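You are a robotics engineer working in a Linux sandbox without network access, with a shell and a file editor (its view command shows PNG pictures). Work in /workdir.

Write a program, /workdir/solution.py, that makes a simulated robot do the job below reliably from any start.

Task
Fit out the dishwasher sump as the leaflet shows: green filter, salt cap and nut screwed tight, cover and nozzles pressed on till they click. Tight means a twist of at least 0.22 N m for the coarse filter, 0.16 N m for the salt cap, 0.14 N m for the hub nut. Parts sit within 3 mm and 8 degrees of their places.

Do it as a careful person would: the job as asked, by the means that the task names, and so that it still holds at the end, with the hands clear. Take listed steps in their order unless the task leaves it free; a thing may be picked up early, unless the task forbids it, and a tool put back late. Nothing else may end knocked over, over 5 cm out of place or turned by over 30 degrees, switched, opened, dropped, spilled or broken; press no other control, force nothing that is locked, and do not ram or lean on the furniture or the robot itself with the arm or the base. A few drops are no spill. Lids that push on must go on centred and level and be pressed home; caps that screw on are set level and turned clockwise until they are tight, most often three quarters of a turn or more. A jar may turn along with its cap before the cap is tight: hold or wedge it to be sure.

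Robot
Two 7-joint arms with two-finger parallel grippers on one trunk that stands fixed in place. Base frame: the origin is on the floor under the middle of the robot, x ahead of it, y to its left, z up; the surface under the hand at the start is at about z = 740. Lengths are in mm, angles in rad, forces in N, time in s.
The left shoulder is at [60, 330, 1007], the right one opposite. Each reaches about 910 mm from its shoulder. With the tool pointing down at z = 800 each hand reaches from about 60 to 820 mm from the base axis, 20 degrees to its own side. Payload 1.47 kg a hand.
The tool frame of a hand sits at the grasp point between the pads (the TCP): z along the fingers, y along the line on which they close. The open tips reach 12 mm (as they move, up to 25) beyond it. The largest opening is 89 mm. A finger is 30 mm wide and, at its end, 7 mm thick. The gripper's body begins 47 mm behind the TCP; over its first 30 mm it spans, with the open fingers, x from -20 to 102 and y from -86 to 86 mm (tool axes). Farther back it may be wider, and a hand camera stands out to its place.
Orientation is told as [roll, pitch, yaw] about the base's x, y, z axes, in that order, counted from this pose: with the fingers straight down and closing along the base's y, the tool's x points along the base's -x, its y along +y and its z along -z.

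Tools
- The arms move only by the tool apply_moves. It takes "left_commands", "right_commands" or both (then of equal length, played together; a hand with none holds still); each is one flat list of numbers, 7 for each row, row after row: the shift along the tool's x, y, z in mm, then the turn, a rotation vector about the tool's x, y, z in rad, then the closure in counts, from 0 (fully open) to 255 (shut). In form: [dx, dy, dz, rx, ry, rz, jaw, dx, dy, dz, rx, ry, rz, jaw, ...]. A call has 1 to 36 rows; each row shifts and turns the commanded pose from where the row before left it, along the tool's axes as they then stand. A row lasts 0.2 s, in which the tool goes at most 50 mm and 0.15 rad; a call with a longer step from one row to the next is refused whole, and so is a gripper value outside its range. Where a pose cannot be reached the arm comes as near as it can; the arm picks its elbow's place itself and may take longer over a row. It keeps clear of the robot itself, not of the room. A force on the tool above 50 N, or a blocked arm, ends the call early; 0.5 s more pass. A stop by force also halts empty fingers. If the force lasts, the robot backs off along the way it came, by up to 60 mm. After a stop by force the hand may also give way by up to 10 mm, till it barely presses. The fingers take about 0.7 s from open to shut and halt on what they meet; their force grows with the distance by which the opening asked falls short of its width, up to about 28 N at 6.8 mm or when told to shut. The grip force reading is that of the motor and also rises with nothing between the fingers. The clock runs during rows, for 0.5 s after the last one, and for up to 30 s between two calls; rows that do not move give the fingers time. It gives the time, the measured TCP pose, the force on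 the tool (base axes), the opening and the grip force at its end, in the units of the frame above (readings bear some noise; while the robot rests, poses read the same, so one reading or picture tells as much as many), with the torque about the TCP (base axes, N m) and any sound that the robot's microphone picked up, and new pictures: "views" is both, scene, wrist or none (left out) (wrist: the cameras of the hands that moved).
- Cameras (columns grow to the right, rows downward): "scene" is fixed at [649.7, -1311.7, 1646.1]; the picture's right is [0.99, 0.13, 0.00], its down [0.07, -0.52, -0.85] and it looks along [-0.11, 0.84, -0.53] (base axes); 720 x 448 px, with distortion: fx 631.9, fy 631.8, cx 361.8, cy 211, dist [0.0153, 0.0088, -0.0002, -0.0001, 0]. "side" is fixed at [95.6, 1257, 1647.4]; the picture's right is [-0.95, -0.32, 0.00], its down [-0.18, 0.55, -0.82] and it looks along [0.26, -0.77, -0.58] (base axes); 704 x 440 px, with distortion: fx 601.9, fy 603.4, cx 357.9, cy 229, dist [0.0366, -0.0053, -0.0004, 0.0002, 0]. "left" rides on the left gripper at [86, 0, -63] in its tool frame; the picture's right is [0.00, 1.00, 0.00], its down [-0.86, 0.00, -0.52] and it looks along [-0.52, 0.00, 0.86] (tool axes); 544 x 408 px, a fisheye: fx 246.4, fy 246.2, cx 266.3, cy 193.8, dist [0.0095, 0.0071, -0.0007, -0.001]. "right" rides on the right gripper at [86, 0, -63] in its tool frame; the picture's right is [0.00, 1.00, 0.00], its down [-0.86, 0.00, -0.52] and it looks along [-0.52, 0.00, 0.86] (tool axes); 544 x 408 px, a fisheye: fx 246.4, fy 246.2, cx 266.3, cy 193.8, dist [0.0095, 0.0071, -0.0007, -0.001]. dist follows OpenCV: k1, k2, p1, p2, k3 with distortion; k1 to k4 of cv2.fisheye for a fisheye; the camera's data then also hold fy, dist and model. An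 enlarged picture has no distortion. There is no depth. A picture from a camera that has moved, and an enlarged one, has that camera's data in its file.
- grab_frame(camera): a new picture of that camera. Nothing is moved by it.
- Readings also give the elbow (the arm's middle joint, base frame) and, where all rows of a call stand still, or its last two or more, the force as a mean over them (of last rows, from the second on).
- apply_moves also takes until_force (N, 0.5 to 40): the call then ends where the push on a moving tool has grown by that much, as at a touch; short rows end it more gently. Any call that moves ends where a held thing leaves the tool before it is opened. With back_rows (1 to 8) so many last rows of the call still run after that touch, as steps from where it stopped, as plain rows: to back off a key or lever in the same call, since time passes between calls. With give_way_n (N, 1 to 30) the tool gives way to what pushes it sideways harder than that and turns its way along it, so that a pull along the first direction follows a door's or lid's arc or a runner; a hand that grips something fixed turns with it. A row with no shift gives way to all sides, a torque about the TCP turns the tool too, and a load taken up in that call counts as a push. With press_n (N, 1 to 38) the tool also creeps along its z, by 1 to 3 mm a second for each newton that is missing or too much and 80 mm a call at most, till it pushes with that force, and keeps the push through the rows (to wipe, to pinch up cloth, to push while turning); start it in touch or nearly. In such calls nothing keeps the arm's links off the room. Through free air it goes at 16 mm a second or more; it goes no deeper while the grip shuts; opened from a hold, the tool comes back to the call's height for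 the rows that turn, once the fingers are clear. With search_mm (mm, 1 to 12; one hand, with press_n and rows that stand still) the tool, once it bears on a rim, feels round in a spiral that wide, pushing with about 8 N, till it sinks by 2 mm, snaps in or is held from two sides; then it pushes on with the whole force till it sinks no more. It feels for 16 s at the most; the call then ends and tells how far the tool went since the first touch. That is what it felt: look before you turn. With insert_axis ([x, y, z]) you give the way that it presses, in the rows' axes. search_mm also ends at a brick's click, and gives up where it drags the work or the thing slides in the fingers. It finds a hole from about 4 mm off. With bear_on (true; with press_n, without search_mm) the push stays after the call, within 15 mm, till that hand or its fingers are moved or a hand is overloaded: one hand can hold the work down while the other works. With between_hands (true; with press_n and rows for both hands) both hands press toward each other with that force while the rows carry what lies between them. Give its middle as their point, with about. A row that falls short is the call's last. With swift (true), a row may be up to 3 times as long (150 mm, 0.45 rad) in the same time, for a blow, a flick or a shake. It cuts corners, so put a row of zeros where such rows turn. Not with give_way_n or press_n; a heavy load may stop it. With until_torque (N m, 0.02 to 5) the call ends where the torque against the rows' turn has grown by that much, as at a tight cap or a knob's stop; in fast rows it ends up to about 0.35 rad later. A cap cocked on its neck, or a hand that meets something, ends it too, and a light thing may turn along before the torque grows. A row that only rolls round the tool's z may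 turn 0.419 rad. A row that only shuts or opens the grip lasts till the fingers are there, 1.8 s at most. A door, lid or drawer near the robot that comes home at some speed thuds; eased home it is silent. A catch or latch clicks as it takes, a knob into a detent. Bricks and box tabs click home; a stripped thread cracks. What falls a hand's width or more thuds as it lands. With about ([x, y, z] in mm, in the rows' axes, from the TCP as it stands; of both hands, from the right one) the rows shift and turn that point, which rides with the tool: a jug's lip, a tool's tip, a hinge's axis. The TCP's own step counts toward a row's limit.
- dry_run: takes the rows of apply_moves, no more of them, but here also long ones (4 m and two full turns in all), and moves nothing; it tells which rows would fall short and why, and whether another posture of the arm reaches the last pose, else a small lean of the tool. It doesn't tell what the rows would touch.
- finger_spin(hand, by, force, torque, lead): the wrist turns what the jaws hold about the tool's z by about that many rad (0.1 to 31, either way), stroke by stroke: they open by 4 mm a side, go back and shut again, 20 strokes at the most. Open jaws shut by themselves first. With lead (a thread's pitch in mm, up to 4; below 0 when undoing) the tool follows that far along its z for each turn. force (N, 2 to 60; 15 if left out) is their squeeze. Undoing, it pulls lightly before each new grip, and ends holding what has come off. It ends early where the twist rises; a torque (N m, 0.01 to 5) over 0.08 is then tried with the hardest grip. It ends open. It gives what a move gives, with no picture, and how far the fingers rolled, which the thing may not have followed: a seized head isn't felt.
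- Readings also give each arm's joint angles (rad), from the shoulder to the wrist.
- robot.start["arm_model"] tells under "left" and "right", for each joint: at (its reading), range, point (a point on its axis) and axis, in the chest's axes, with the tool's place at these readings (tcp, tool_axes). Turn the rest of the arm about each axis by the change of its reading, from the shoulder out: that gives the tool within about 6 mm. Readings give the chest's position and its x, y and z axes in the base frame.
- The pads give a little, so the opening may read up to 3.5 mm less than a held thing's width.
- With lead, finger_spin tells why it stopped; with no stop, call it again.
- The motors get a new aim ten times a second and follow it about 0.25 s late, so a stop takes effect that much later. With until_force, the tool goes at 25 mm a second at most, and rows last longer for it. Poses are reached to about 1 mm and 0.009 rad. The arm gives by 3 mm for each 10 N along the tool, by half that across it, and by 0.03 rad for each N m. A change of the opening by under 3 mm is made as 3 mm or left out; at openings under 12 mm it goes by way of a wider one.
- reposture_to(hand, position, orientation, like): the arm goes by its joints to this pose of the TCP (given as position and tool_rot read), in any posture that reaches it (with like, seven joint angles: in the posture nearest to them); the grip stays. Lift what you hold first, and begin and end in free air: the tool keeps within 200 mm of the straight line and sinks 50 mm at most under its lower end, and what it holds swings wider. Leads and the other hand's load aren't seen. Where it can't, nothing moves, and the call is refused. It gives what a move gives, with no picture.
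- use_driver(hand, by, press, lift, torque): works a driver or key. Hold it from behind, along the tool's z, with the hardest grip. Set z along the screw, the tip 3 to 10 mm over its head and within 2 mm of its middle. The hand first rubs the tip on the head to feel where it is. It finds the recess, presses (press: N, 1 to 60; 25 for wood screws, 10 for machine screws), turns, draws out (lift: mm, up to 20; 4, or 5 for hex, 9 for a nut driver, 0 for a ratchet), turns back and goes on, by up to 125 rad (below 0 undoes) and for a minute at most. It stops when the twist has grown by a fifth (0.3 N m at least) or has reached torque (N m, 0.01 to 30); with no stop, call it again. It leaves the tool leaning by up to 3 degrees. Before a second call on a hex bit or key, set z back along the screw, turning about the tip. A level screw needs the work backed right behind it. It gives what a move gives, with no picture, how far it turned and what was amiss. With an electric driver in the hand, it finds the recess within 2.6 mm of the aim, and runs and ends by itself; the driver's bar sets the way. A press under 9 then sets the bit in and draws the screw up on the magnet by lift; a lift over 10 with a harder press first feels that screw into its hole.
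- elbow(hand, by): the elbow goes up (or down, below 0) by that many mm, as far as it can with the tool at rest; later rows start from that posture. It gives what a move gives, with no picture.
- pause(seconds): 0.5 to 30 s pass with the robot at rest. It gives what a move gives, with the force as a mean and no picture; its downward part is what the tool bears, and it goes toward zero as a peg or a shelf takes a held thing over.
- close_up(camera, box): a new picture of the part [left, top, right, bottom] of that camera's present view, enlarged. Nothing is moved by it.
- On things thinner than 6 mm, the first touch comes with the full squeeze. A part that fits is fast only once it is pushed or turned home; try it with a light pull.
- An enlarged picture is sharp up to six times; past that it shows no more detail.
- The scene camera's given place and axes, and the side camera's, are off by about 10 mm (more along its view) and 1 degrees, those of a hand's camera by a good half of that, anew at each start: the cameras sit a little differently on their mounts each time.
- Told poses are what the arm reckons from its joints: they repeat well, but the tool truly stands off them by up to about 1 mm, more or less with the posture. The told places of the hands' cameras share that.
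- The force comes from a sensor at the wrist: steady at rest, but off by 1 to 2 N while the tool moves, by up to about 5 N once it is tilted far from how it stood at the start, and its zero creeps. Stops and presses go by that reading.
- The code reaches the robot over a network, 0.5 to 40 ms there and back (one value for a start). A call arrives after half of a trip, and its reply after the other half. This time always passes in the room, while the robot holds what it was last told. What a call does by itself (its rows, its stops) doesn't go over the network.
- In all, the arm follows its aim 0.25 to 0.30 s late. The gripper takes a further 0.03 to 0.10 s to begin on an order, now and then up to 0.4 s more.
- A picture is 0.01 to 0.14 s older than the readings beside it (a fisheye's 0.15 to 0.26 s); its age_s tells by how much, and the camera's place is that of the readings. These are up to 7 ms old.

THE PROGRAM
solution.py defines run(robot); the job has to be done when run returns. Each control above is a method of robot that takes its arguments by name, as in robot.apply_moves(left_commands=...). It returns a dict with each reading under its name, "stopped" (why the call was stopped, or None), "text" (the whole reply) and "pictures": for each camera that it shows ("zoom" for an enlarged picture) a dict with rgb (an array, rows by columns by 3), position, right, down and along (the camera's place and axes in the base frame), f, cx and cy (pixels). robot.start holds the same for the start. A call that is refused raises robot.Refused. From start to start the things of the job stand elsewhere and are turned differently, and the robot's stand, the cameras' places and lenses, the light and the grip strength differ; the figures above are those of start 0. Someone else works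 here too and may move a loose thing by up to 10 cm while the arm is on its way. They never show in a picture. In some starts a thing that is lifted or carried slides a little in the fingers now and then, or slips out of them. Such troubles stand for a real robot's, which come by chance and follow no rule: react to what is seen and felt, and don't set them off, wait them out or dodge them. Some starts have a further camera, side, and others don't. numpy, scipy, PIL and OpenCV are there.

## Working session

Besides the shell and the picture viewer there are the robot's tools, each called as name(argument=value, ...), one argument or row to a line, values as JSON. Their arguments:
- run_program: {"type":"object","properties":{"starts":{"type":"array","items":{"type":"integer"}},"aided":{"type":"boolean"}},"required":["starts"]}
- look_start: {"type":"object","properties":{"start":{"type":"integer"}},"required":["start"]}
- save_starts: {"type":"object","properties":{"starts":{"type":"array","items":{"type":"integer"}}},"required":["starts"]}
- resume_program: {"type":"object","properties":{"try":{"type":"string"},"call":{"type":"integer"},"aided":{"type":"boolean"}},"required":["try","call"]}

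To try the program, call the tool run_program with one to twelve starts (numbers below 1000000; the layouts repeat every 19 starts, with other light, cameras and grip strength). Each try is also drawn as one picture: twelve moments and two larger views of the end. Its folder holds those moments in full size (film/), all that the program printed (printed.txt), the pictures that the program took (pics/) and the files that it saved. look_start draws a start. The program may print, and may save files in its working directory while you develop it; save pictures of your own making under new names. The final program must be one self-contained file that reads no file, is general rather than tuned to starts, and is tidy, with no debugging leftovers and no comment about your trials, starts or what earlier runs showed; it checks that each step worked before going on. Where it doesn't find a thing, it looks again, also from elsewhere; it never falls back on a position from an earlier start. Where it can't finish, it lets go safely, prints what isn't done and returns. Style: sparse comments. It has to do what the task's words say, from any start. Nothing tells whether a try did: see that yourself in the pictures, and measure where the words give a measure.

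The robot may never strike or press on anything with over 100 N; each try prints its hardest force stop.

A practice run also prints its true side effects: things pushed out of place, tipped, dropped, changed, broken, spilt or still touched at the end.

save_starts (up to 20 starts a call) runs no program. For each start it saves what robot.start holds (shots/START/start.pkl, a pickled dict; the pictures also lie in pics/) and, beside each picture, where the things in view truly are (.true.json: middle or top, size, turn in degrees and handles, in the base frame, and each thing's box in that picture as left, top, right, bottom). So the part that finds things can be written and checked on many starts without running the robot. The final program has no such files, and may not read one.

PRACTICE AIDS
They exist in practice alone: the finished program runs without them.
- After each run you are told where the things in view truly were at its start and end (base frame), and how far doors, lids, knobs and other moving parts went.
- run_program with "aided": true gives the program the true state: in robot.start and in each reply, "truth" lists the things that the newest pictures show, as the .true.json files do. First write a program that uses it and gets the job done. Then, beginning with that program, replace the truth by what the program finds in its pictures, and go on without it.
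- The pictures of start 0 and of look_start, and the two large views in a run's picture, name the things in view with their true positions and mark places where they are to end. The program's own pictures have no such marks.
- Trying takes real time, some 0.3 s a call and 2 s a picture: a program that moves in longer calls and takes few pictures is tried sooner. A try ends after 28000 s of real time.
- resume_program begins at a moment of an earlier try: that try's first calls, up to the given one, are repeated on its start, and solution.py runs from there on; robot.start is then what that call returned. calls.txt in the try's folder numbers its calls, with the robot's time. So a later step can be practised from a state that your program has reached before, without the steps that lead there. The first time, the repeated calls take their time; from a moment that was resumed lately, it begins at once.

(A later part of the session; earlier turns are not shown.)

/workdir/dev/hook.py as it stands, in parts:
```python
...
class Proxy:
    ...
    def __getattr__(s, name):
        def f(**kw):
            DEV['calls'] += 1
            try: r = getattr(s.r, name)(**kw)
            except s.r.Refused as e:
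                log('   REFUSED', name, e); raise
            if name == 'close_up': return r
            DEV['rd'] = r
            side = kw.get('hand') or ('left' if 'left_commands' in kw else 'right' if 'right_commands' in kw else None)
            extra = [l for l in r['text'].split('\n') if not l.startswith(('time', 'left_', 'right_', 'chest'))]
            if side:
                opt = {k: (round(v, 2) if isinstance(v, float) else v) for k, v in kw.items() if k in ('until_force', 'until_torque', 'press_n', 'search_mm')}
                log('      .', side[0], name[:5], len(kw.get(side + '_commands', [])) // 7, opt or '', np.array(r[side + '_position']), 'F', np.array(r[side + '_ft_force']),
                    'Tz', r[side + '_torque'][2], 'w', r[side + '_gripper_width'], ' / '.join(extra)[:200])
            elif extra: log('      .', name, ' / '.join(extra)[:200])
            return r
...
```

```bash
cd /workdir; grep -v '      \. ' runs/041_start0/log.txt | sed -n '/===== check/,/===== sieve/p' | cut -c1-190
```

```text
 122  161.5 ===== check valve cpu 47
 122  161.5 > study left check valve
 131  204.8     fit#28 study check valve v [30, 31] score 1.80 [649.2  221.44 740.14] tilt 0.1>-66 yaw 0.0 moved [-0.67 -0.75  1.57] [  0.68  -2.68 -20.63]
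 131  204.8     fit#29 settle check valve v [30, 31] score 0.82 [649.2  221.44 740.14] tilt 0.0>-72 yaw 0.0 moved [-0.   -0.    0.14] [0.05 0.02 0.  ]
 131  204.8 < study True cpu 0.7
 131  204.8 > settings  check valve
 131  204.8 < settings  cpu 1.7
 131  204.8 > pick check valve <left cost 0.2 [649.21 221.41 780.92] tilt 0.0>-72 yaw -165.0 w 13+14 q [ 0.21  0.66 -0.04  1.67  0.03  0.82  0.43]>
 136  212.8     fit#30 pick check valve v [32] score 0.82 [649.06 221.22 740.  ] tilt 0.1>-29 yaw 0.0 moved [-0.13 -0.22 -0.13] [-0.02  0.04 -0.  ]
 140  216.3     fit#31 check_grip check valve v [33] score 0.74 [648.5  220.49 774.63] tilt 0.9>93 yaw 0.3 moved [-0.47  0.1  -0.17] [-0.87 -0.13  0.23]
 140  216.3 > insert left
 145  223.1     fit#32 check_grip check valve v [34] score 0.69 [473.63  18.63 821.89] tilt 0.4>120 yaw -29.5 moved [-0.05  0.01 -0.13] [-0.33 -0.14 -0.  ]
 146  223.1     fit#33 sight_sump sump v [35] score 0.64 [527.65 110.51 740.14] tilt 0.1>-126 yaw -90.0 moved [-0.28 -0.59  0.14] [ 0.07 -0.05 -0.43]
 155  239.3 < insert False cpu 0.2
 155  239.3 > sits left check valve
 159  242.8     fit#34 sits check valve v [36] score 0.80 [471.92  18.19 790.02] tilt 0.4>-168 yaw -30.6 moved [-0.83 -0.33 -0.12] [ 0.08 -0.38 -0.61]
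 159  242.8 < sits True cpu 0.2
 159  242.8 ===== impeller cpu 50
 159  242.8 > study left impeller
 167  253.4     fit#35 study impeller v [37, 38] score 1.30 [675.92 384.06 748.1 ] tilt 0.3>137 yaw 27.3 moved [-0.57 -0.92  1.08] [-0.59  0.77 -0.28]
 167  253.4     fit#36 study impeller v [37, 38] score 1.30 [675.92 384.06 748.1 ] tilt 0.3>137 yaw 27.3 moved [-0.57 -0.92  1.08] [-0.59  0.77 -0.28]
 167  253.4     fit#37 settle impeller v [37, 38] score 0.66 [675.89 384.09 748.11] tilt 0.1>140 yaw 27.3 moved [-0.01  0.01  0.11] [-0.08 -0.09 -0.05]
 167  253.4 < study True cpu 2.5
 167  253.4 > settings  impeller
 167  253.4 < settings  cpu 1.2
 167  253.4 > pick impeller <left cost 0.1 [675.83 384.14 785.85] tilt 0.1>140 yaw 132.3 w 12+14 q [-0.11  0.71  0.03  1.57 -0.02  0.87 -0.91]>
 172  263.2     fit#38 pick impeller v [39] score 0.74 [675.53 384.3  747.95] tilt 0.0>-169 yaw 27.8 moved [-0.35  0.2  -0.15] [0.08 0.07 0.45]
 176  267.1     fit#39 check_grip impeller v [40] score 0.64 [674.85 384.17 782.42] tilt 0.8>26 yaw 27.8 moved [-0.53 -0.07  0.07] [-0.37  0.76  0.03]
 176  267.1 > insert left
 181  273.7     fit#40 check_grip impeller v [41] score 0.69 [472.49  74.7  834.78] tilt 0.4>-103 yaw -15.3 moved [ 0.04  0.21 -0.14] [ 0.2  -0.23 -0.35]
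 182  273.7     fit#41 sight_sump sump v [42] score 0.59 [527.73 110.71 740.07] tilt 0.1>-94 yaw -90.0 moved [ 0.07  0.05 -0.07] [ 0.09 -0.01  0.02]
 196  303.9 < insert False cpu 0.2
 196  303.9 > sits left impeller
 200  307.2     fit#42 sits impeller v [43] score 0.32 [471.79  74.73 798.87] tilt 3.3>36 yaw -12.7 moved [-0.49  0.38 -1.22] [-1.85  2.7   2.36]
 200  307.2     fit#43 sits impeller v [43] score 0.29 [471.82  74.53 799.75] tilt 5.2>-1 yaw 0.4 moved [-0.01 -0.17 -0.36] [-0.01  5.25 -1.79]
 200  307.2     fit#44 sits impeller v [43] score 0.25 [473.36  74.76 800.33] tilt 1.4>-90 yaw 21.9 moved [ 0.62 -0.17  0.26] [ 1.39 -0.02  2.5 ]
 200  307.2     fit#45 sits impeller v [43] score 0.33 [472.53  74.18 801.09] tilt 2.1>-19 yaw 37.8 moved [ 0.13 -0.63  1.01] [0.7  1.95 1.2 ]
 200  307.2 < sits True cpu 0.2
 200  307.2 ===== pump cover cpu 55
 200  307.2 > study left pump cover
 208  317.3     fit#46 study pump cover v [44, 45] score 1.54 [529.09 290.8  744.74] tilt 12.0>-85 yaw -172.3 moved [-0.23 -0.54  2.03] [ -3.51  14.81 -81.06]
 208  317.3 < study True cpu 0.5
 208  317.3 > settings  pump cover
 208  317.3 < settings  cpu 1.4
 208  317.3 > pick pump cover <left cost 0.1 [529.68 283.76 778.1 ] tilt 12.0>-85 yaw -97.5 w 47+14 q [ 0.16  0.35 -0.    2.18 -0.32  0.69  1.87]>
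 213  326.0     fit#47 pick pump cover v [46] score 0.74 [529.49 290.78 744.83] tilt 11.8>-87 yaw -173.1 moved [0.33 0.01 0.1 ] [-0.18 -0.16 -0.8 ]
 217  330.2     fit#48 check_grip pump cover v [47] score 0.72 [529.65 285.8  779.16] tilt 11.4>-86 yaw -175.2 moved [ 0.41 -0.42 -0.27] [-0.47  0.57 -2.14]
 217  330.2 > insert left
 221  333.8     fit#49 check_grip pump cover v [48] score 0.72 [473.18  74.76 842.57] tilt 0.3>-4 yaw -179.8 moved [-0.01  0.07 -0.09] [-0.11  0.15  0.01]
 222  333.8     fit#50 sight_sump sump v [49] score 0.62 [526.27 110.8  739.8 ] tilt 0.1>-74 yaw -90.6 moved [-1.41 -0.1  -0.27] [ 0.12  0.03 -0.63]
 235  346.9 < insert False cpu 0.2
 235  346.9 > sits left pump cover
 239  350.3     fit#51 sits pump cover v [50] score 0.72 [470.95  75.27 800.92] tilt 0.9>87 yaw -173.2 moved [0.07 0.09 0.62] [-0.92  0.12  7.41]
 239  350.3 < sits True cpu 0.2
 239  350.3 > recover 
 240  351.7 ===== salt cap cpu 57
 240  351.7 > study left salt cap
 246  358.5     fit#52 study salt cap v [51, 52] score 1.77 [353.03 430.09 747.73] tilt 13.8>-178 yaw 175.4 moved [-0.13 -0.95  1.08] [-18.98  -0.57  78.19]
 246  358.5 < study True cpu 0.5
 246  358.5 > settings  salt cap
 246  358.5 < settings  cpu 1.2
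 246  358.5 > pick salt cap <left cost 2.1 [346.56 429.85 774.11] tilt 13.8>-178 yaw -108.8 w 57+14 q [-1.12 -0.22  1.    2.92  1.14  0.22  0.02]>
 251  366.6     fit#53 pick salt cap v [53] score 0.89 [352.79 429.81 747.86] tilt 13.7>-178 yaw 175.5 moved [-0.23 -0.29  0.13] [0.  0.1 0.1]
 255  370.8     fit#54 check_grip salt cap v [54] score 0.89 [348.17 429.1  783.32] tilt 14.3>180 yaw 176.3 moved [ 0.38 -0.04  0.44] [-0.8  -0.62  0.61]
 255  370.8 > insert left
 261  379.5     fit#55 check_grip salt cap v [55] score 0.85 [567.49  27.58 837.7 ] tilt 0.3>130 yaw 74.5 moved [ 0.06 -0.04  0.08] [-0.09 -0.02  0.  ]
 262  379.5     fit#56 sight_sump sump v [56] score 0.52 [525.77 110.8  739.91] tilt 0.1>-175 yaw -90.6 moved [-0.67 -0.01  0.11] [ 0.01 -0.11  0.01]
 269  387.5 < insert False cpu 0.2
 269  387.5 > sits left salt cap
 273  390.7     fit#57 sits salt cap v [57] score 0.77 [567.03  28.33 806.55] tilt 0.3>162 yaw 74.4 moved [ 0.08 -0.02  0.64] [-0.09 -0.28  0.01]
 273  390.7 < sits True cpu 0.2
 273  390.7 > screw salt cap
 277  394.0     fit#58 sight_sump sump v [58] score 0.44 [525.92 111.24 740.03] tilt 0.1>-133 yaw -90.6 moved [0.07 0.35 0.12] [ 0.05 -0.05  0.03]
 311  459.6 < screw left cpu 0.4
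 311  459.6 > sits left salt cap
 315  463.0     fit#59 sits salt cap v [59] score 0.76 [566.35  27.9  800.53] tilt 0.2>169 yaw -82.9 moved [-0.78 -0.92  0.51] [-0.04 -0.18  0.93]
 315  463.0 < sits True cpu 0.2
 315  463.0 ===== sieve plate cpu 60
```

```bash
cd /workdir && awk '$1>=146 && $1<=155 || $1>=182 && $1<=196 || $1>=222 && $1<=236 || $1>=262 && $1<=311' runs/041_start0/log.txt | grep '      \. ' | cut -c1-230
```

```text
 147  224.2       . l apply 2  [473.7  18.2 847.2] F [ 0.2  0.  -0.1] Tz 0.0 w 12.4 left joints allow a turn about the tool's z of: [4.014, -2.793]
 148  225.0       . l apply 1  [473.5  18.1 845.8] F [ 0.4  0.1 -0.2] Tz 0.01 w 12.4 left joints allow a turn about the tool's z of: [4.014, -2.793]
 149  225.7       . l apply 1  [473.4  18.1 843.6] F [-0.2  0.  -0.1] Tz 0.0 w 12.4 left joints allow a turn about the tool's z of: [4.014, -2.793]
 150  226.5       . l apply 1  [473.5  18.3 842.8] F [-0.4  0.1 -0.3] Tz 0.0 w 12.4 left joints allow a turn about the tool's z of: [4.014, -2.793]
 151  227.8       . l apply 5 {'until_force': 6} [473.7  17.7 839. ] F [-0.5  0.1  0.2] Tz 0.0 w 12.4 left joints allow a turn about the tool's z of: [4.014, -2.793] / stopped in row 4 (left hand): the force on the tool changed by
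 152  229.4       . l apply 5 {'press_n': 9.7} [473.5  18.  832. ] F [-1.4  0.5 -0.2] Tz 0.0 w 12.4 left joints allow a turn about the tool's z of: [4.014, -2.793]
 153  237.2       . l apply 5 {'press_n': 9.7, 'search_mm': 5} [471.5  17.8 830.1] F [0.2 0.1 0.4] Tz 0.0 w 12.4 left joints allow a turn about the tool's z of: [4.014, -2.793] / the left tool went since the first touch: [-1.9, 0.
 154  238.2       . l apply 1  [471.5  17.8 830. ] F [-0.1  0.   0. ] Tz 0.0 w 26.0 left joints allow a turn about the tool's z of: [4.014, -2.793]
 155  239.3       . l apply 3  [470.6  18.6 860.2] F [-0.5  0.2  0. ] Tz -0.01 w 26.0 left joints allow a turn about the tool's z of: [3.665, -2.793]
 183  274.9       . l apply 2  [472.8  73.5 857.3] F [ 0.  -0.1  0.1] Tz -0.01 w 11.6 left joints allow a turn about the tool's z of: [2.094, -4.189]
 184  275.6       . l apply 1  [472.8  74.5 856. ] F [-0.1 -0.2 -0.2] Tz -0.01 w 11.6 left joints allow a turn about the tool's z of: [2.094, -4.189]
 185  276.4       . l apply 1  [472.9  73.3 854. ] F [-0.1  0.1 -0.1] Tz -0.01 w 11.6 left joints allow a turn about the tool's z of: [2.094, -4.189]
 186  277.1       . l apply 1  [472.6  74.5 852.9] F [-0.1 -0.1  0. ] Tz 0.0 w 11.6 left joints allow a turn about the tool's z of: [2.094, -4.189]
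 187  278.5       . l apply 6 {'until_force': 6} [473.1  73.9 848.3] F [ 0.1  0.2 -0.2] Tz 0.0 w 11.6 left joints allow a turn about the tool's z of: [2.094, -4.189] / stopped in row 4 (left hand): the force on the tool changed by
 188  280.1       . l apply 5 {'press_n': 10.0} [473.1  73.8 847.9] F [-4.5  1.9 10.4] Tz -0.01 w 11.6 left joints allow a turn about the tool's z of: [2.094, -4.189]
 189  280.8       . l apply 1  [472.9  73.9 847.8] F [-2.5  1.6  5.5] Tz -0.01 w 11.6 left joints allow a turn about the tool's z of: [2.094, -4.189]
 190  281.6       . l apply 1  [472.9  74.3 845.6] F [-0.1 -0.6 -0.2] Tz 0.0 w 11.6 left joints allow a turn about the tool's z of: [2.094, -4.189]
 191  299.1       . l apply 5 {'press_n': 10.0, 'search_mm': 5} [469.2  75.  837.2] F [ 9.7 -2.8  4.6] Tz 0.0 w 11.2 left joints allow a turn about the tool's z of: [2.094, -4.189] / the left tool went since the first touch: [-3.5
 192  299.9       . l apply 1  [469.2  75.2 837.3] F [10.6 -3.9  2.4] Tz -0.01 w 11.2 left joints allow a turn about the tool's z of: [2.094, -4.189]
 193  300.6       . l apply 1  [468.7  75.4 837.3] F [10.9 -3.7  0.9] Tz -0.01 w 11.2 left joints allow a turn about the tool's z of: [2.094, -4.189]
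 194  302.0       . l apply 1  [468.9  75.5 837.1] F [0.2 0.1 0.4] Tz 0.0 w 25.2 left joints allow a turn about the tool's z of: [2.094, -4.189]
 195  303.2       . l apply 3  [462.6  76.5 862.9] F [ 0.   0.  -0.1] Tz 0.0 w 25.7 left joints allow a turn about the tool's z of: [2.094, -4.014]
 196  303.9       . l apply 1  [468.6  75.6 867.2] F [-0.2 -0.1 -0.1] Tz -0.01 w 25.7 left joints allow a turn about the tool's z of: [2.094, -4.014]
 223  334.9       . l apply 2  [470.7  75.6 861.5] F [-0.1  0.1 -0.2] Tz -0.01 w 46.8 left joints allow a turn about the tool's z of: [5.061, -1.222]
 224  335.7       . l apply 1  [470.6  75.4 859.1] F [ 0.1 -0.1 -0.3] Tz 0.0 w 46.8 left joints allow a turn about the tool's z of: [5.061, -1.222]
 225  336.4       . l apply 1  [470.7  75.4 858.6] F [-0.2 -0.1 -0.3] Tz -0.01 w 46.8 left joints allow a turn about the tool's z of: [5.061, -1.222]
 226  337.2       . l apply 1  [470.7  76.  857. ] F [-0.1  0.  -0.2] Tz 0.0 w 46.8 left joints allow a turn about the tool's z of: [5.061, -1.222]
 227  339.5       . l apply 9 {'until_force': 6} [470.5  76.  839.7] F [ 0.  -0.1 -0.3] Tz -0.01 w 46.8 left joints allow a turn about the tool's z of: [5.585, -1.222] / stopped in row 9 (left hand): the force on the tool changed 
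 228  341.0       . l apply 5 {'press_n': 19.8} [470.9  74.9 832. ] F [-8.   3.5 17.7] Tz -0.04 w 46.8 left joints allow a turn about the tool's z of: [5.585, -1.222]
 229  341.8       . l apply 1  [470.9  74.8 832.1] F [-5.   1.7 11.4] Tz -0.01 w 46.8 left joints allow a turn about the tool's z of: [5.585, -1.222]
 230  342.5       . l apply 1  [470.9  74.8 832.1] F [-3.5  0.8  8. ] Tz -0.01 w 46.8 left joints allow a turn about the tool's z of: [5.585, -1.222]
 231  343.3       . l apply 1  [470.8  74.9 832.2] F [-1.9 -0.3  4. ] Tz 0.0 w 46.8 left joints allow a turn about the tool's z of: [5.585, -1.222]
 232  344.0       . l apply 1  [470.7  75.2 832.2] F [-1.1 -1.3  2.3] Tz 0.0 w 46.8 left joints allow a turn about the tool's z of: [5.585, -1.222]
 233  344.8       . l apply 1  [470.5  75.6 832.4] F [-0.2 -2.5  0.4] Tz 0.0 w 46.8 left joints allow a turn about the tool's z of: [5.585, -1.222]
 234  345.8       . l apply 1  [471.3  76.7 832.4] F [ 0.  -0.1 -0.2] Tz -0.01 w 60.9 left joints allow a turn about the tool's z of: [5.585, -1.222]
 235  346.9       . l apply 3  [471.1  76.2 862.2] F [ 0.  -0.1 -0.2] Tz -0.01 w 60.9 left joints allow a turn about the tool's z of: [5.061, -1.222]
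 236  348.1       . l apply 1  [471.1  76.2 862.3] F [ 0.1 -0.2 -0.1] Tz -0.01 w 88.7 left joints allow a turn about the tool's z of: [5.061, -1.222]
 263  381.4       . l apply 2  [567.4  27.6 847.8] F [ 0.   0.1 -0.5] Tz 0.0 w 56.4 left joints allow a turn about the tool's z of: [3.491, -3.665]
 264  382.1       . l apply 1  [567.5  28.6 845.5] F [ 0.   0.  -0.4] Tz 0.0 w 56.4 left joints allow a turn about the tool's z of: [3.491, -3.665]
 265  382.9       . l apply 1  [567.7  28.9 844.6] F [ 0.2  0.2 -0.5] Tz 0.01 w 56.4 left joints allow a turn about the tool's z of: [3.491, -3.665]
 266  383.6       . l apply 1  [567.7  27.6 843.2] F [ 0.3 -0.1 -0.5] Tz 0.01 w 56.4 left joints allow a turn about the tool's z of: [3.491, -3.665]
 267  385.4       . l apply 5 {'until_force': 6} [567.1  28.2 832. ] F [0.1 0.  0.4] Tz 0.01 w 56.4 left joints allow a turn about the tool's z of: [3.491, -3.665] / stopped in row 5 (left hand): the force on the tool changed by a
 268  386.3       . l apply 1  [567.1  28.2 831.9] F [ 0.  -0.2 -0.1] Tz 0.01 w 70.4 left joints allow a turn about the tool's z of: [3.491, -3.665]
 269  387.5       . l apply 3  [567.4  27.9 862.2] F [ 0.   0.2 -0.1] Tz -0.01 w 70.4 left joints allow a turn about the tool's z of: [3.491, -3.665]
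 270  388.4       . l apply 1  [567.5  27.8 862.5] F [ 0.3  0.1 -0.2] Tz -0.01 w 88.4 left joints allow a turn about the tool's z of: [3.491, -3.665]
 271  389.5       . l repos 0  [582.6  20.4 893.7] F [0.2 0.2 0.4] Tz 0.01 w 88.4 
 274  391.9       . l apply 1  [582.9  20.2 894.3] F [ 0.2  0.2 -0.2] Tz 0.0 w 69.5 left joints allow a turn about the tool's z of: [3.316, -3.316]
 275  392.8       . l repos 0  [567.1  28.  862.4] F [-0.2  0.1 -0.6] Tz 0.01 w 69.5 
 278  396.2       . l apply 8 {'until_force': 6} [567.2  29.1 832.6] F [ 0.  -0.3 -0.2] Tz 0.0 w 69.5 left joints allow a turn about the tool's z of: [3.491, -3.665]
 279  397.0       . l apply 1  [567.2  29.  832.8] F [ 0.  -0.3 -0.2] Tz 0.0 w 69.5 left joints allow a turn about the tool's z of: [3.491, -3.665]
 280  398.4       . l apply 1  [566.8  28.2 833. ] F [-2.5 -1.2  1.5] Tz 0.03 w 56.4 left joints allow a turn about the tool's z of: [3.491, -3.665]
 281  402.2       . l apply 16 {'until_torque': 0.1} [566.9  28.2 832. ] F [-3.2 -0.8  2.1] Tz 0.05 w 56.4 left joints allow a turn about the tool's z of: [1.222, -5.934]
 282  403.1       . l apply 1  [567.7  29.  831.2] F [ 0.   0.  -0.3] Tz 0.0 w 69.5 left joints allow a turn about the tool's z of: [1.222, -5.934]
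 283  407.3       . l apply 18  [567.5  28.7 831.3] F [ 0.4 -0.1 -0.1] Tz 0.0 w 69.5 left joints allow a turn about the tool's z of: [3.491, -3.665]
 284  409.0       . l apply 1  [567.3  27.9 831.5] F [-1.5 -2.1 -0.1] Tz 0.04 w 56.8 left joints allow a turn about the tool's z of: [3.491, -3.665]
 285  412.7       . l apply 16 {'until_torque': 0.1} [566.2  28.  829.9] F [-2.1 -2.6  0.1] Tz 0.02 w 56.8 left joints allow a turn about the tool's z of: [1.222, -5.934]
 286  413.9       . l apply 1  [567.9  29.1 829.6] F [ 0.   0.  -0.1] Tz 0.0 w 69.2 left joints allow a turn about the tool's z of: [1.222, -5.934]
 287  418.1       . l apply 18  [567.7  28.4 829.8] F [ 0.3 -0.6  0. ] Tz 0.0 w 69.2 left joints allow a turn about the tool's z of: [3.491, -3.665]
 288  419.5       . l apply 1  [566.9  27.9 830. ] F [-2.  -1.3  1.8] Tz -0.01 w 56.4 left joints allow a turn about the tool's z of: [3.491, -3.665]
 289  424.1       . l apply 16 {'until_torque': 0.1} [566.3  27.8 828.6] F [-2.6 -1.3  2. ] Tz 0.03 w 56.4 left joints allow a turn about the tool's z of: [1.222, -5.934]
 290  425.1       . l apply 1  [567.2  29.3 827.4] F [-0.1  0.  -0.3] Tz 0.0 w 69.5 left joints allow a turn about the tool's z of: [1.222, -5.934]
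 291  429.2       . l apply 18  [567.7  29.  827.7] F [ 0.2 -0.1 -0.2] Tz -0.01 w 69.5 left joints allow a turn about the tool's z of: [3.491, -3.665]
 292  430.9       . l apply 1  [566.5  27.9 828.3] F [-2.  -2.4  0.5] Tz 0.0 w 56.4 left joints allow a turn about the tool's z of: [3.491, -3.665]
 293  434.6       . l apply 16 {'until_torque': 0.1} [566.1  27.8 827. ] F [-3.2 -2.3  2.1] Tz 0.03 w 56.4 left joints allow a turn about the tool's z of: [1.222, -5.934]
 294  436.0       . l apply 1  [566.1  27.8 826.9] F [-0.1 -0.1 -0.1] Tz -0.01 w 69.5 left joints allow a turn about the tool's z of: [1.222, -5.934]
 295  440.2       . l apply 18  [567.5  28.9 826. ] F [-0.1  0.   0. ] Tz 0.0 w 69.5 left joints allow a turn about the tool's z of: [3.491, -3.665]
 296  441.9       . l apply 1  [566.6  27.7 826.7] F [-2. -2.  0.] Tz -0.01 w 56.8 left joints allow a turn about the tool's z of: [3.491, -3.665]
 297  443.6       . l apply 26 {'until_torque': 0.1} [566.5  27.6 826.6] F [-0.6 -0.6  0. ] Tz -0.06 w 56.8 left joints allow a turn about the tool's z of: [3.316, -3.84] / stopped in row 5 (left hand): the torque grew by the amou
 298  444.8       . l apply 3  [566.5  27.6 826.6] F [-0.5 -0.4 -0.1] Tz 0.11 w 56.8 left joints allow a turn about the tool's z of: [3.316, -3.84]
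 299  445.9       . l apply 3  [566.5  27.6 826.6] F [-0.4 -0.3 -0.3] Tz 0.12 w 56.8 left joints allow a turn about the tool's z of: [3.316, -3.84]
 300  447.1       . l apply 3  [566.5  27.6 826.6] F [-0.3 -0.2 -0.2] Tz 0.15 w 56.8 left joints allow a turn about the tool's z of: [3.316, -3.84]
 301  448.3       . l apply 3  [566.5  27.6 826.6] F [-0.3  0.  -0.3] Tz 0.17 w 56.8 left joints allow a turn about the tool's z of: [3.142, -4.014]
 302  449.4       . l apply 3  [566.5  27.6 826.5] F [-0.4  0.  -0.1] Tz 0.17 w 56.8 left joints allow a turn about the tool's z of: [3.142, -4.014]
 303  450.6       . l apply 3  [566.5  27.6 826.5] F [-0.2  0.1 -0.2] Tz 0.2 w 56.8 left joints allow a turn about the tool's z of: [3.142, -4.014]
 304  451.7       . l apply 3  [566.5  27.6 826.5] F [-0.2 -0.1 -0.1] Tz 0.21 w 56.8 left joints allow a turn about the tool's z of: [3.142, -4.014]
 305  452.9       . l apply 3  [566.5  27.6 826.5] F [-0.1 -0.2 -0.1] Tz 0.21 w 56.8 left joints allow a turn about the tool's z of: [3.142, -4.014]
 306  454.1       . l apply 3  [566.5  27.5 826.5] F [ 0.  -0.2 -0.4] Tz 0.25 w 56.8 left joints allow a turn about the tool's z of: [3.142, -4.014]
 307  455.2       . l apply 3  [566.5  27.5 826.5] F [-0.1 -0.2 -0.4] Tz 0.27 w 56.8 left joints allow a turn about the tool's z of: [3.142, -4.014]
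 308  456.4       . l apply 3  [566.4  27.5 826.5] F [-0.1 -0.2 -0.2] Tz 0.27 w 56.8 left joints allow a turn about the tool's z of: [2.967, -4.189]
 309  457.5       . l apply 3  [566.4  27.5 826.4] F [ 0.  -0.5 -0.1] Tz 0.29 w 56.8 left joints allow a turn about the tool's z of: [2.967, -4.189]
 310  458.5       . l apply 1  [566.4  27.5 826.5] F [ 0.2 -0.2  0. ] Tz 0.0 w 69.2 left joints allow a turn about the tool's z of: [2.967, -4.189]
 311  459.6       . l apply 3  [566.6  27.6 856.5] F [-0.1  0.4 -0.3] Tz 0.0 w 69.2 left joints allow a turn about the tool's z of: [2.967, -4.189]
```

```bash
cd /workdir && sed -i "s/('time', 'left_', 'right_', 'chest')/('time', 'left_', 'right_', 'chest', 'left joints', 'right joints')/" dev/hook.py; grep -v '      \. ' runs/041_start0/log.txt | sed -n '/===== sieve/,/===== teal/p' | grep -v 'spot \|settings' | cut -c1-170 | awk 'NR<32 || NR>62'
```

```text
 315  463.0 ===== sieve plate cpu 60
 315  463.0 > study left sieve plate
 323  473.2     fit#60 study sieve plate v [60, 61] score 1.22 [626.19 494.04 754.73] tilt 0.3>-83 yaw 97.4 moved [-0.22 -0.56  0.99] [-0.26  0.23 -0.22]
 323  473.2     fit#61 study sieve plate v [60, 61] score 1.22 [626.19 494.04 754.73] tilt 0.3>-83 yaw 97.4 moved [-0.22 -0.56  0.99] [-0.26  0.23 -0.22]
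 323  473.2     fit#62 settle sieve plate v [60, 61] score 0.61 [626.22 494.04 754.78] tilt 0.2>-77 yaw 97.4 moved [ 0.03  0.02 -0.22] [0.19 0.05 0.03]
 323  473.2 < study True cpu 0.7
 323  473.2 > pick sieve plate <left cost 0.2 [620.56 537.58 784.23] tilt 0.2>-77 yaw -172.6 w 4+14 q [-0.35  0.65 -0.    1.68 -0.    0.82 -0.22]>
 328  481.6     fit#63 pick sieve plate v [62] score 0.53 [626.21 494.07 754.6 ] tilt 0.0>115 yaw 97.5 moved [-0.01  0.07 -0.18] [-0.22 -0.06  0.08]
 332  485.1     fit#64 check_grip sieve plate v [63] score 0.57 [625.96 493.46 789.34] tilt 0.2>-143 yaw 97.4 moved [-0.27 -0.66 -0.31] [ 0.07 -0.17 -0.16]
 332  485.1 > insert left
 337  490.9     fit#65 check_grip sieve plate v [64] score 0.53 [502.45 166.34 830.42] tilt 0.2>26 yaw 89.5 moved [-0.14  0.03 -0.36] [-0.12  0.22  0.08]
 338  490.9     fit#66 sight_sump sump v [65] score 0.57 [525.96 110.85 740.18] tilt 0.1>-129 yaw -90.9 moved [-0.1  -0.57  0.15] [ 0.11 -0.09 -0.34]
 345  498.5 < insert False cpu 0.2
 345  498.5 > sits left sieve plate
 349  502.2     fit#67 sits sieve plate v [66] score 0.65 [501.83 166.26 800.26] tilt 0.5>138 yaw 89.5 moved [-0.07  0.08  0.08] [-0.36 -0.4   0.4 ]
 349  502.2 < sits True cpu 0.2
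 349  502.2 ===== fine filter cpu 63
 349  502.2 > study left fine filter
 355  509.8     fit#68 study fine filter v [67, 68] score 0.87 [507.42 549.34 747.88] tilt 0.6>-44 yaw 0.0 moved [-0.12 -0.53  1.69] [ 1.14 -0.79 90.03]
 355  509.8     fit#69 study fine filter v [67, 68] score 0.87 [507.39 549.36 747.88] tilt 0.7>-42 yaw -90.0 moved [-0.14 -0.54  1.69] [ 0.21 -0.31 -0.01]
 355  509.8 < study False cpu 0.9
 355  509.8 > search fine filter
 361  516.5 > study left fine filter
 367  524.0     fit#73 study fine filter v [71, 72] score 0.89 [507.29 549.23 747.7 ] tilt 0.5>-42 yaw 0.0 moved [-0.07 -0.39  0.07] [ -0.8   -0.05 -89.86]
 367  524.0     fit#74 study fine filter v [71, 72] score 0.88 [507.32 549.2  747.69] tilt 0.5>-43 yaw 89.9 moved [-0.08 -0.39  0.06] [ 0.23 -0.56 -0.01]
 367  524.0 < study False cpu 0.9
 367  524.0 > survey 
 423  584.3 < survey  cpu 3.7
 423  584.3 > study left fine filter
 431  599.2     fit#81 study fine filter v [91, 92] score 0.90 [507.51 549.26 747.95] tilt 0.4>-63 yaw 0.0 moved [-0.04 -0.54  0.2 ] [ 0.07 -0.58 -0.66]
 431  599.2     fit#82 study fine filter v [91, 92] score 0.90 [507.5  549.26 747.95] tilt 0.4>-64 yaw 0.7 moved [-0.05 -0.54  0.2 ] [ 0.07 -0.59 -0.  ]
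 536  753.8 > recover 
 536  753.8 > search fine filter
 542  762.9 > study left fine filter
 548  771.3     fit#106 study fine filter v [127, 128] score 0.87 [506.81 549.24 747.68] tilt 0.8>-15 yaw 1.7 moved [-0.73 -0.48 -0.34] [-0.3   0.17 -1.01]
 548  771.3     fit#107 study fine filter v [127, 128] score 0.87 [506.81 549.24 747.68] tilt 0.8>-15 yaw 1.7 moved [-0.73 -0.48 -0.34] [-0.3   0.17 -1.01]
 548  771.3 < study False cpu 1.0
 548  771.3 > survey 
 605  844.4 < survey  cpu 3.8
 605  844.4 > study left fine filter
 613  859.5     fit#113 study fine filter v [147, 148] score 0.85 [506.91 549.07 747.97] tilt 0.6>-23 yaw -5.3 moved [-0.1  -0.57  0.5 ] [ 1.46 -0.73 83.8 ]
 613  859.5     fit#114 study fine filter v [147, 148] score 0.85 [506.93 549.06 747.98] tilt 0.6>-24 yaw -94.3 moved [-0.12 -0.59  0.51] [ 0.11 -0.66 -5.17]
 613  859.5 < study False cpu 1.0
 613  859.5 > study left fine filter
 620  869.6     fit#115 study fine filter v [149, 150] score 0.59 [516.99   9.22 841.07] tilt 98.5>178 yaw -10.6 moved [ 0.3  -4.32 -1.75] [-0.09 -3.62 -0.88]
 620  869.6     fit#116 study fine filter v [149, 150] score 0.62 [501.09  42.66 824.82] tilt 84.1>-112 yaw -141.8 moved [  2.89   0.37 -10.47] [-2.19 12.31 68.95]
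 620  869.6 < study False cpu 1.3
 620  869.6 > study left fine filter
 626  883.5     fit#117 study fine filter v [151, 152] score 0.43 [545.39  45.38 818.56] tilt 81.5>-104 yaw -105.3 moved [ 0.25 -1.68 -2.45] [-2.62 -6.92  0.85]
 626  883.5     fit#118 study fine filter v [151, 152] score 0.43 [545.39  45.38 818.56] tilt 81.5>-104 yaw -105.3 moved [ 0.25 -1.68 -2.45] [-2.62 -6.92  0.85]
 626  883.5 < study False cpu 1.3
 626  883.5   ! SETBACK in search the fine filter was not found
 626  883.5 > recover 
 626  883.5 > search fine filter
 632  892.9 > study left fine filter
 638  902.9     fit#123 study fine filter v [155, 156] score 0.81 [507.2  549.22 747.33] tilt 0.5>-27 yaw 0.0 moved [-0.51 -0.33 -0.63] [  1.06  -0.22 179.94]
 638  902.9     fit#124 study fine filter v [155, 156] score 0.78 [507.22 549.42 747.33] tilt 0.5>-47 yaw -179.9 moved [-0.55 -0.22 -0.62] [ 0.48  0.12 -0.  ]
 638  902.9 < study False cpu 1.0
 638  902.9 > survey 
 696  975.7 < survey  cpu 3.8
 696  975.7 > study left fine filter
 704  990.4     fit#131 study fine filter v [175, 176] score 0.88 [505.85 549.06 747.76] tilt 1.9>-5 yaw -12.3 moved [-0.45 -0.51 -0.8 ] [ 2.2   0.12 71.89]
 704  990.4     fit#132 study fine filter v [175, 176] score 0.87 [506.93 549.1  747.75] tilt 0.8>-12 yaw -84.2 moved [ 0.01 -0.47 -0.8 ] [ 0.02 -0.79 -0.  ]
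 704  990.4 < study False cpu 1.0
 704  990.4 > study left fine filter
 710 1000.1     fit#133 study fine filter v [177, 178] score 0.51 [598.75 119.19 828.61] tilt 15.7>-175 yaw 179.9 moved [ 2.16 -1.48 -5.51] [-51.83  65.11 -63.51]
 710 1000.1     fit#134 study fine filter v [177, 178] score 0.56 [613.48 102.95 847.99] tilt 86.8>145 yaw 69.7 moved [  0.54   0.37 -13.33] [   9.79   12.49 -112.78]
 710 1000.1 < study False cpu 1.3
 710 1000.1 > study right fine filter
 718 1017.9     fit#135 study fine filter v [179, 180] score 0.55 [ 490.81 -360.86  785.69] tilt 95.8>6 yaw -168.7 moved [-0.14  2.   -1.86] [-0.2  -0.55 -2.56]
 718 1017.9     fit#136 study fine filter v [179, 180] score 0.55 [ 490.81 -360.86  785.69] tilt 95.8>6 yaw -168.7 moved [-0.14  2.   -1.86] [-0.2  -0.55 -2.56]
 718 1017.9 < study False cpu 1.1
 718 1017.9   ! SETBACK in search the fine filter was not found
 718 1017.9 > recover 
 719 1020.0 > search fine filter
 726 1035.9 > study left fine filter
 732 1047.5     fit#141 study fine filter v [183, 184] score 0.53 [488.28 216.62 801.  ] tilt 3.9>128 yaw -0.3 moved [ 1.34 -2.5   3.1 ] [  15.23  -25.31 -177.13]
 732 1047.5     fit#142 study fine filter v [183, 184] score 0.58 [494.31 247.94 828.21] tilt 84.0>-107 yaw -92.0 moved [ 0.04 -1.36  3.48] [ 56.82 -60.69  72.43]
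 732 1047.5 < study False cpu 1.1
 732 1047.5 > survey 
 791 1133.6 < survey  cpu 3.9
 791 1133.6 > study left fine filter
 799 1149.7     fit#148 study fine filter v [203, 204] score 0.87 [507.   549.47 747.79] tilt 1.2>-35 yaw 4.8 moved [-0.55 -0.52 -0.19] [0.53 0.82 4.75]
 799 1149.7     fit#149 study fine filter v [203, 204] score 0.86 [507.   549.46 747.79] tilt 1.1>-35 yaw 0.0 moved [-0.55 -0.53 -0.19] [0.49 0.85 0.  ]
 799 1149.7 < study False cpu 1.0
 799 1149.7 > study left fine filter
 808 1162.8     fit#150 study fine filter v [205, 206] score 0.56 [445.57  14.   796.06] tilt 74.8>-0 yaw -1.7 moved [-5.52  1.13 -6.08] [-0.88  0.66  3.17]
 808 1162.8     fit#151 study fine filter v [205, 206] score 0.56 [445.57  14.   796.06] tilt 74.8>-0 yaw -1.7 moved [-5.52  1.13 -6.08] [-0.88  0.66  3.17]
 808 1162.8 < study False cpu 1.3
 808 1162.8 > study left fine filter
 814 1172.6     fit#152 study fine filter v [207, 208] score 0.53 [504.73  39.44 836.24] tilt 88.9>142 yaw -137.5 moved [1.63 0.7  1.57] [-6.3  -1.48 -5.02]
 814 1172.6     fit#153 study fine filter v [207, 208] score 0.53 [504.73  39.44 836.24] tilt 88.9>142 yaw -137.5 moved [1.63 0.7  1.57] [-6.3  -1.48 -5.02]
 814 1172.6 < study False cpu 1.2
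 814 1172.6   ! SETBACK in search the fine filter was not found
 814 1172.6 > recover 
 814 1172.6 > search fine filter
 820 1184.0 > study left fine filter
 826 1194.2     fit#157 study fine filter v [211, 212] score 0.82 [507.46 548.69 747.9 ] tilt 0.6>21 yaw 0.0 moved [-0.4 -1.   1. ] [-0.39  0.6  -6.77]
 826 1194.2     fit#158 study fine filter v [211, 212] score 0.82 [507.48 548.69 747.89] tilt 0.6>22 yaw 6.8 moved [-0.4 -1.   1. ] [-0.36  0.57  0.  ]
 826 1194.2 < study False cpu 0.9
 826 1194.2 > survey 
 886 1280.9 < survey  cpu 3.9
 886 1280.9 > study left fine filter
 894 1297.9     fit#165 study fine filter v [231, 232] score 0.91 [507.39 549.1  747.69] tilt 0.5>-41 yaw 0.0 moved [-0.43 -0.4  -0.8 ] [ 0.17  0.81 -1.73]
 894 1297.9     fit#166 study fine filter v [231, 232] score 0.91 [507.39 549.1  747.69] tilt 0.5>-42 yaw 9.2 moved [-0.43 -0.39 -0.81] [0.17 0.78 7.51]
 894 1297.9     fit#167 settle fine filter v [231, 232] score 0.55 [507.47 549.06 747.7 ] tilt 0.4>-44 yaw 5.4 moved [ 0.02 -0.01 -0.3 ] [0.29 0.27 5.44]
 894 1297.9 < study True cpu 1.0
 894 1297.9 < search None cpu 10.5
 894 1297.9 > pick fine filter <left cost 0.5 [507.84 548.7  821.25] tilt 0.4>-44 yaw -159.6 w 55+14 q [-0.45  0.3  -0.    2.11 -0.01  0.73 -0.09]>
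 899 1307.1     fit#168 pick fine filter v [233] score 0.55 [507.17 548.2  747.77] tilt 0.7>47 yaw 5.3 moved [-0.21 -0.46  0.07] [-0.76  0.16 -0.12]
 903 1311.6     fit#169 check_grip fine filter v [234] score 0.50 [505.91 547.22 781.35] tilt 1.5>37 yaw 5.3 moved [-0.7  -0.6  -0.53] [-0.52  0.83 -0.09]
 903 1311.6 > insert left
 908 1317.1     fit#170 check_grip fine filter v [235] score 0.59 [501.72 166.18 822.86] tilt 1.1>77 yaw -105.8 moved [ 0.04  0.23 -0.85] [-0.95  0.3  -0.02]
 909 1317.1     fit#171 sight_sump sump v [236] score 0.71 [525.84 110.73 739.97] tilt 0.0>-80 yaw -90.8 moved [-0.12 -0.15 -0.21] [0.02 0.   0.14]
 922 1347.9 < insert False cpu 0.2
 922 1347.9 > sits left fine filter
 926 1352.4     fit#172 sits fine filter v [237] score 0.65 [499.99 166.45 754.09] tilt 0.6>-16 yaw -105.7 moved [-1.3   0.31  0.12] [0.16 0.55 0.11]
 926 1352.4 < sits True cpu 0.2
 926 1352.4 ===== coarse filter cpu 140
 926 1352.4 > study left coarse filter
 932 1359.1     fit#173 study coarse filter v [238, 239] score 1.02 [498.64 429.99 747.14] tilt 0.5>-74 yaw 91.6 moved [ 0.1  -0.3   0.81] [ 1.1  -1.84 -0.23]
 932 1359.1     fit#174 study coarse filter v [238, 239] score 0.99 [498.3  429.9  747.19] tilt 0.7>-33 yaw 91.7 moved [-0.02 -0.33  0.86] [ 0.98 -1.43 -0.09]
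 932 1359.1     fit#175 settle coarse filter v [238, 239] score 0.59 [498.7  429.89 747.17] tilt 0.3>-79 yaw 91.6 moved [ 0.02  0.01 -0.83] [0.28 0.06 0.01]
 932 1359.1 < study True cpu 2.8
 932 1359.1 > pick coarse filter <left cost 0.1 [498.77 429.55 817.77] tilt 0.3>-79 yaw -88.4 w 8+14 q [-0.15  0.17 -0.07  2.31  0.01  0.66  1.37]>
 937 1368.1     fit#176 pick coarse filter v [240] score 0.66 [498.46 429.39 746.95] tilt 0.6>-58 yaw 91.3 moved [-0.11 -0.61 -0.22] [ 0.19  0.25 -0.23]
 941 1371.8     fit#177 check_grip coarse filter v [241] score 0.61 [498.33 428.19 782.28] tilt 0.7>99 yaw 91.3 moved [-0.08 -0.51  0.23] [-1.25 -0.36 -0.13]
 941 1371.8 > insert left
 945 1376.1     fit#178 check_grip coarse filter v [242] score 0.68 [501.39 165.94 835.94] tilt 0.2>-19 yaw -0.2 moved [-0.27 -0.12 -0.13] [-0.1   0.17  0.34]
 946 1376.1     fit#179 sight_sump sump v [243] score 0.61 [525.67 110.52 740.12] tilt 0.1>-132 yaw -90.9 moved [-0.28 -0.33  0.15] [ 0.08 -0.07 -0.14]
 953 1385.2 < insert False cpu 0.2
 953 1385.2 > sits left coarse filter
 957 1388.7     fit#180 sits coarse filter v [244] score 0.73 [501.93 166.3  775.75] tilt 0.9>-152 yaw -0.1 moved [-0.01  0.17 -1.37] [ 0.4  -0.76  0.77]
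 957 1388.7 < sits True cpu 0.2
 957 1388.7 > screw coarse filter
 961 1394.0     fit#181 sight_sump sump v [245] score 0.67 [526.53 110.98 739.98] tilt 0.0>-45 yaw -91.0 moved [ 0.91  0.42 -0.14] [ 0.03  0.03 -0.12]
 976 1427.8 < screw left cpu 0.3
 976 1427.8 > sits left coarse filter
 980 1431.2     fit#182 sits coarse filter v [246] score 0.69 [502.04 166.81 772.3 ] tilt 0.3>43 yaw 81.2 moved [-0.37  0.49 -1.67] [-0.22  0.21 -4.61]
 980 1431.2 < sits True cpu 0.2
 980 1431.2 ===== bearing ring cpu 145
 980 1431.2 > study right bearing ring
 989 1442.8     fit#183 study bearing ring v [247, 248] score 1.45 [ 524.08 -234.59  755.38] tilt 0.1>56 yaw 92.0 moved [0.33 1.59 0.31] [ -0.27   2.42 -83.62]
 989 1442.8     fit#184 settle bearing ring v [247, 248] score 0.73 [ 524.08 -234.58  755.38] tilt 0.0>40 yaw 85.9 moved [0.01 0.01 0.38] [-0.02  0.03 -6.09]
 989 1442.8 < study True cpu 0.6
 989 1442.8 > pick bearing ring <right cost 0.2 [ 524.09 -234.57  780.51] tilt 0.0>40 yaw -109.1 w 32+14 q [ 0.21  0.32 -0.01  2.23  0.    0.59 -1.04]>
 994 1450.0     fit#185 pick bearing ring v [249] score 0.71 [ 524.01 -234.3   755.18] tilt 0.1>-145 yaw 85.9 moved [-0.07  0.27 -0.2 ] [ 0.06 -0.08  0.06]
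 998 1453.7     fit#186 check_grip bearing ring v [250] score 0.61 [ 523.5  -234.36  790.48] tilt 0.8>28 yaw 86.0 moved [-0.59  0.14  0.1 ] [-0.45  0.77 -0.  ]
 998 1453.7 > insert right
1002 1458.0     fit#187 check_grip bearing ring v [251] score 0.67 [573.89 110.24 893.31] tilt 0.2>-31 yaw 119.1 moved [-0.01 -0.06 -0.17] [0.2 0.1 0. ]
1003 1458.0     fit#188 sight_sump sump v [252] score 0.72 [525.91 110.83 739.95] tilt 0.1>-159 yaw -90.7 moved [-0.74 -0.19 -0.02] [ 0.03 -0.07  0.34]
1013 1468.8 < insert False cpu 0.2
1013 1468.8 > sits right bearing ring
1017 1472.5     fit#189 sits bearing ring v [253] score 0.82 [573.86 110.85 841.2 ] tilt 0.1>-121 yaw 119.1 moved [-0.05  0.59  1.25] [ 0.12 -0.07 -0.23]
1017 1472.5 < sits True cpu 0.2
1017 1472.5 ===== spray arm cpu 147
1017 1472.5 > study right spray arm
1023 1479.3     fit#190 study spray arm v [254, 255] score 1.23 [ 538.94 -346.85  747.35] tilt 1.2>-74 yaw 16.1 moved [ 0.37  1.03 -0.12] [-2.76 -0.51  0.05]
1023 1479.3     fit#191 study spray arm v [254, 255] score 1.23 [ 538.94 -346.85  747.35] tilt 1.2>-74 yaw 16.1 moved [ 0.37  1.04 -0.12] [-2.76 -0.51  0.05]
1023 1479.3     fit#192 settle spray arm v [254, 255] score 0.56 [ 539.03 -347.02  747.51] tilt 0.4>-73 yaw 16.1 moved [ 0.07 -0.06 -0.49] [ 0.36  0.11 -0.  ]
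1023 1479.3 < study True cpu 0.5
1023 1479.3 > pick spray arm <right cost 0.2 [ 539.09 -347.18  773.33] tilt 0.4>-73 yaw -163.9 w 45+14 q [-0.02  0.35 -0.01  2.21  0.02  0.58 -0.33]>
1028 1488.2     fit#193 pick spray arm v [256] score 0.62 [ 537.92 -346.94  747.37] tilt 0.2>21 yaw 16.1 moved [-1.1   0.14 -0.15] [-0.44  0.09  0.01]
1032 1492.6     fit#194 check_grip spray arm v [257] score 0.71 [ 538.01 -346.82  781.79] tilt 0.6>-46 yaw 16.0 moved [-0.41  0.02 -0.18] [ 0.38  0.26 -0.15]
1032 1492.6 > insert right
1037 1498.5     fit#195 check_grip spray arm v [258] score 0.67 [574.22 109.76 893.59] tilt 0.7>173 yaw 89.4 moved [0.18 0.25 0.21] [ 0.02 -0.84  0.12]
1038 1498.5     fit#196 sight_sump sump v [259] score 0.64 [525.88 110.79 739.82] tilt 0.0>144 yaw -90.8 moved [-0.08  0.01 -0.13] [-0.03 -0.04 -0.1 ]
1045 1507.5 < insert False cpu 0.2
1045 1507.5 > sits right spray arm
1049 1512.0     fit#197 sits spray arm v [260] score 0.45 [575.34 110.67 844.15] tilt 0.9>29 yaw 88.8 moved [ 1.56  0.6  -0.67] [-0.42  0.76 -0.41]
1049 1512.0 < sits True cpu 0.2
1049 1512.0 ===== hub nut cpu 151
1049 1512.0 > study right hub nut
1058 1523.1     fit#198 study hub nut v [261, 262] score 1.31 [ 650.09 -141.39  747.2 ] tilt 0.5>12 yaw 0.0 moved [-0.74  1.4   1.15] [-5.41  7.69 91.2 ]
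1058 1523.1     fit#199 study hub nut v [261, 262] score 1.30 [ 650.1 -141.4  747.2] tilt 0.4>15 yaw -91.1 moved [-0.73  1.39  1.16] [0.97 8.64 0.2 ]
1058 1523.1     fit#200 settle hub nut v [261, 262] score 0.68 [ 650.14 -141.37  747.2 ] tilt 0.2>8 yaw 5.4 moved [ 0.02  0.01 -0.8 ] [-0.02  0.22  5.37]
1058 1523.1 < study True cpu 0.8
1058 1523.1 > pick hub nut <right cost 0.1 [ 650.25 -141.36  776.38] tilt 0.2>8 yaw -114.6 w 30+14 q [ 0.3   0.73  0.01  1.55 -0.01  0.86 -0.83]>
1063 1532.0     fit#201 pick hub nut v [263] score 0.69 [ 650.1  -141.53  746.85] tilt 0.2>5 yaw 5.4 moved [-0.04 -0.16 -0.35] [ 0.01 -0.   -0.01]
1067 1535.8     fit#202 check_grip hub nut v [264] score 0.61 [ 649.3  -143.5   780.78] tilt 2.0>73 yaw 5.4 moved [-1.06 -1.56 -1.18] [-2.07  0.42  0.01]
1067 1535.8 > insert right
1071 1540.2     fit#203 check_grip hub nut v [265] score 0.57 [574.51 109.67 891.86] tilt 0.3>75 yaw 29.2 moved [ 0.02 -0.44 -0.47] [-0.35  0.35 -0.  ]
1072 1540.2     fit#204 sight_sump sump v [266] score 0.73 [526.19 110.84 740.01] tilt 0.1>-175 yaw -90.7 moved [0.19 0.04 0.19] [ 0.01 -0.08  0.07]
1079 1547.4 < insert False cpu 0.2
1079 1547.4 > sits right hub nut
1083 1552.0     fit#205 sits hub nut v [267] score 0.70 [575.66 109.62 868.72] tilt 1.9>172 yaw 25.7 moved [ 1.21 -0.58 -1.29] [-0.21 -1.88 -3.63]
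1083 1552.0 < sits True cpu 0.2
1083 1552.0 > screw hub nut
1087 1555.5     fit#206 sight_sump sump v [268] score 0.65 [526.4  110.31 740.09] tilt 0.0>149 yaw -90.6 moved [ 0.17 -0.51  0.08] [-0.01 -0.02  0.13]
1131 1700.2 < screw right cpu 0.5
1131 1700.2 > sits right hub nut
1135 1704.8     fit#207 sits hub nut v [269] score 0.76 [574.69 110.21 861.07] tilt 0.2>-76 yaw -140.9 moved [ 0.3   0.36 -0.03] [ 0.23  0.06 -1.95]
1135 1704.8 < sits True cpu 0.3
1135 1704.8 ===== teal nozzle cpu 156
```

```bash
cd /workdir && ./py dev/ov.py 041 /tmp/a.png -c 4 68 169 172 173 177 182 198:0 202 207 189 190:0 197 194 45
```

```text
(no output)
```

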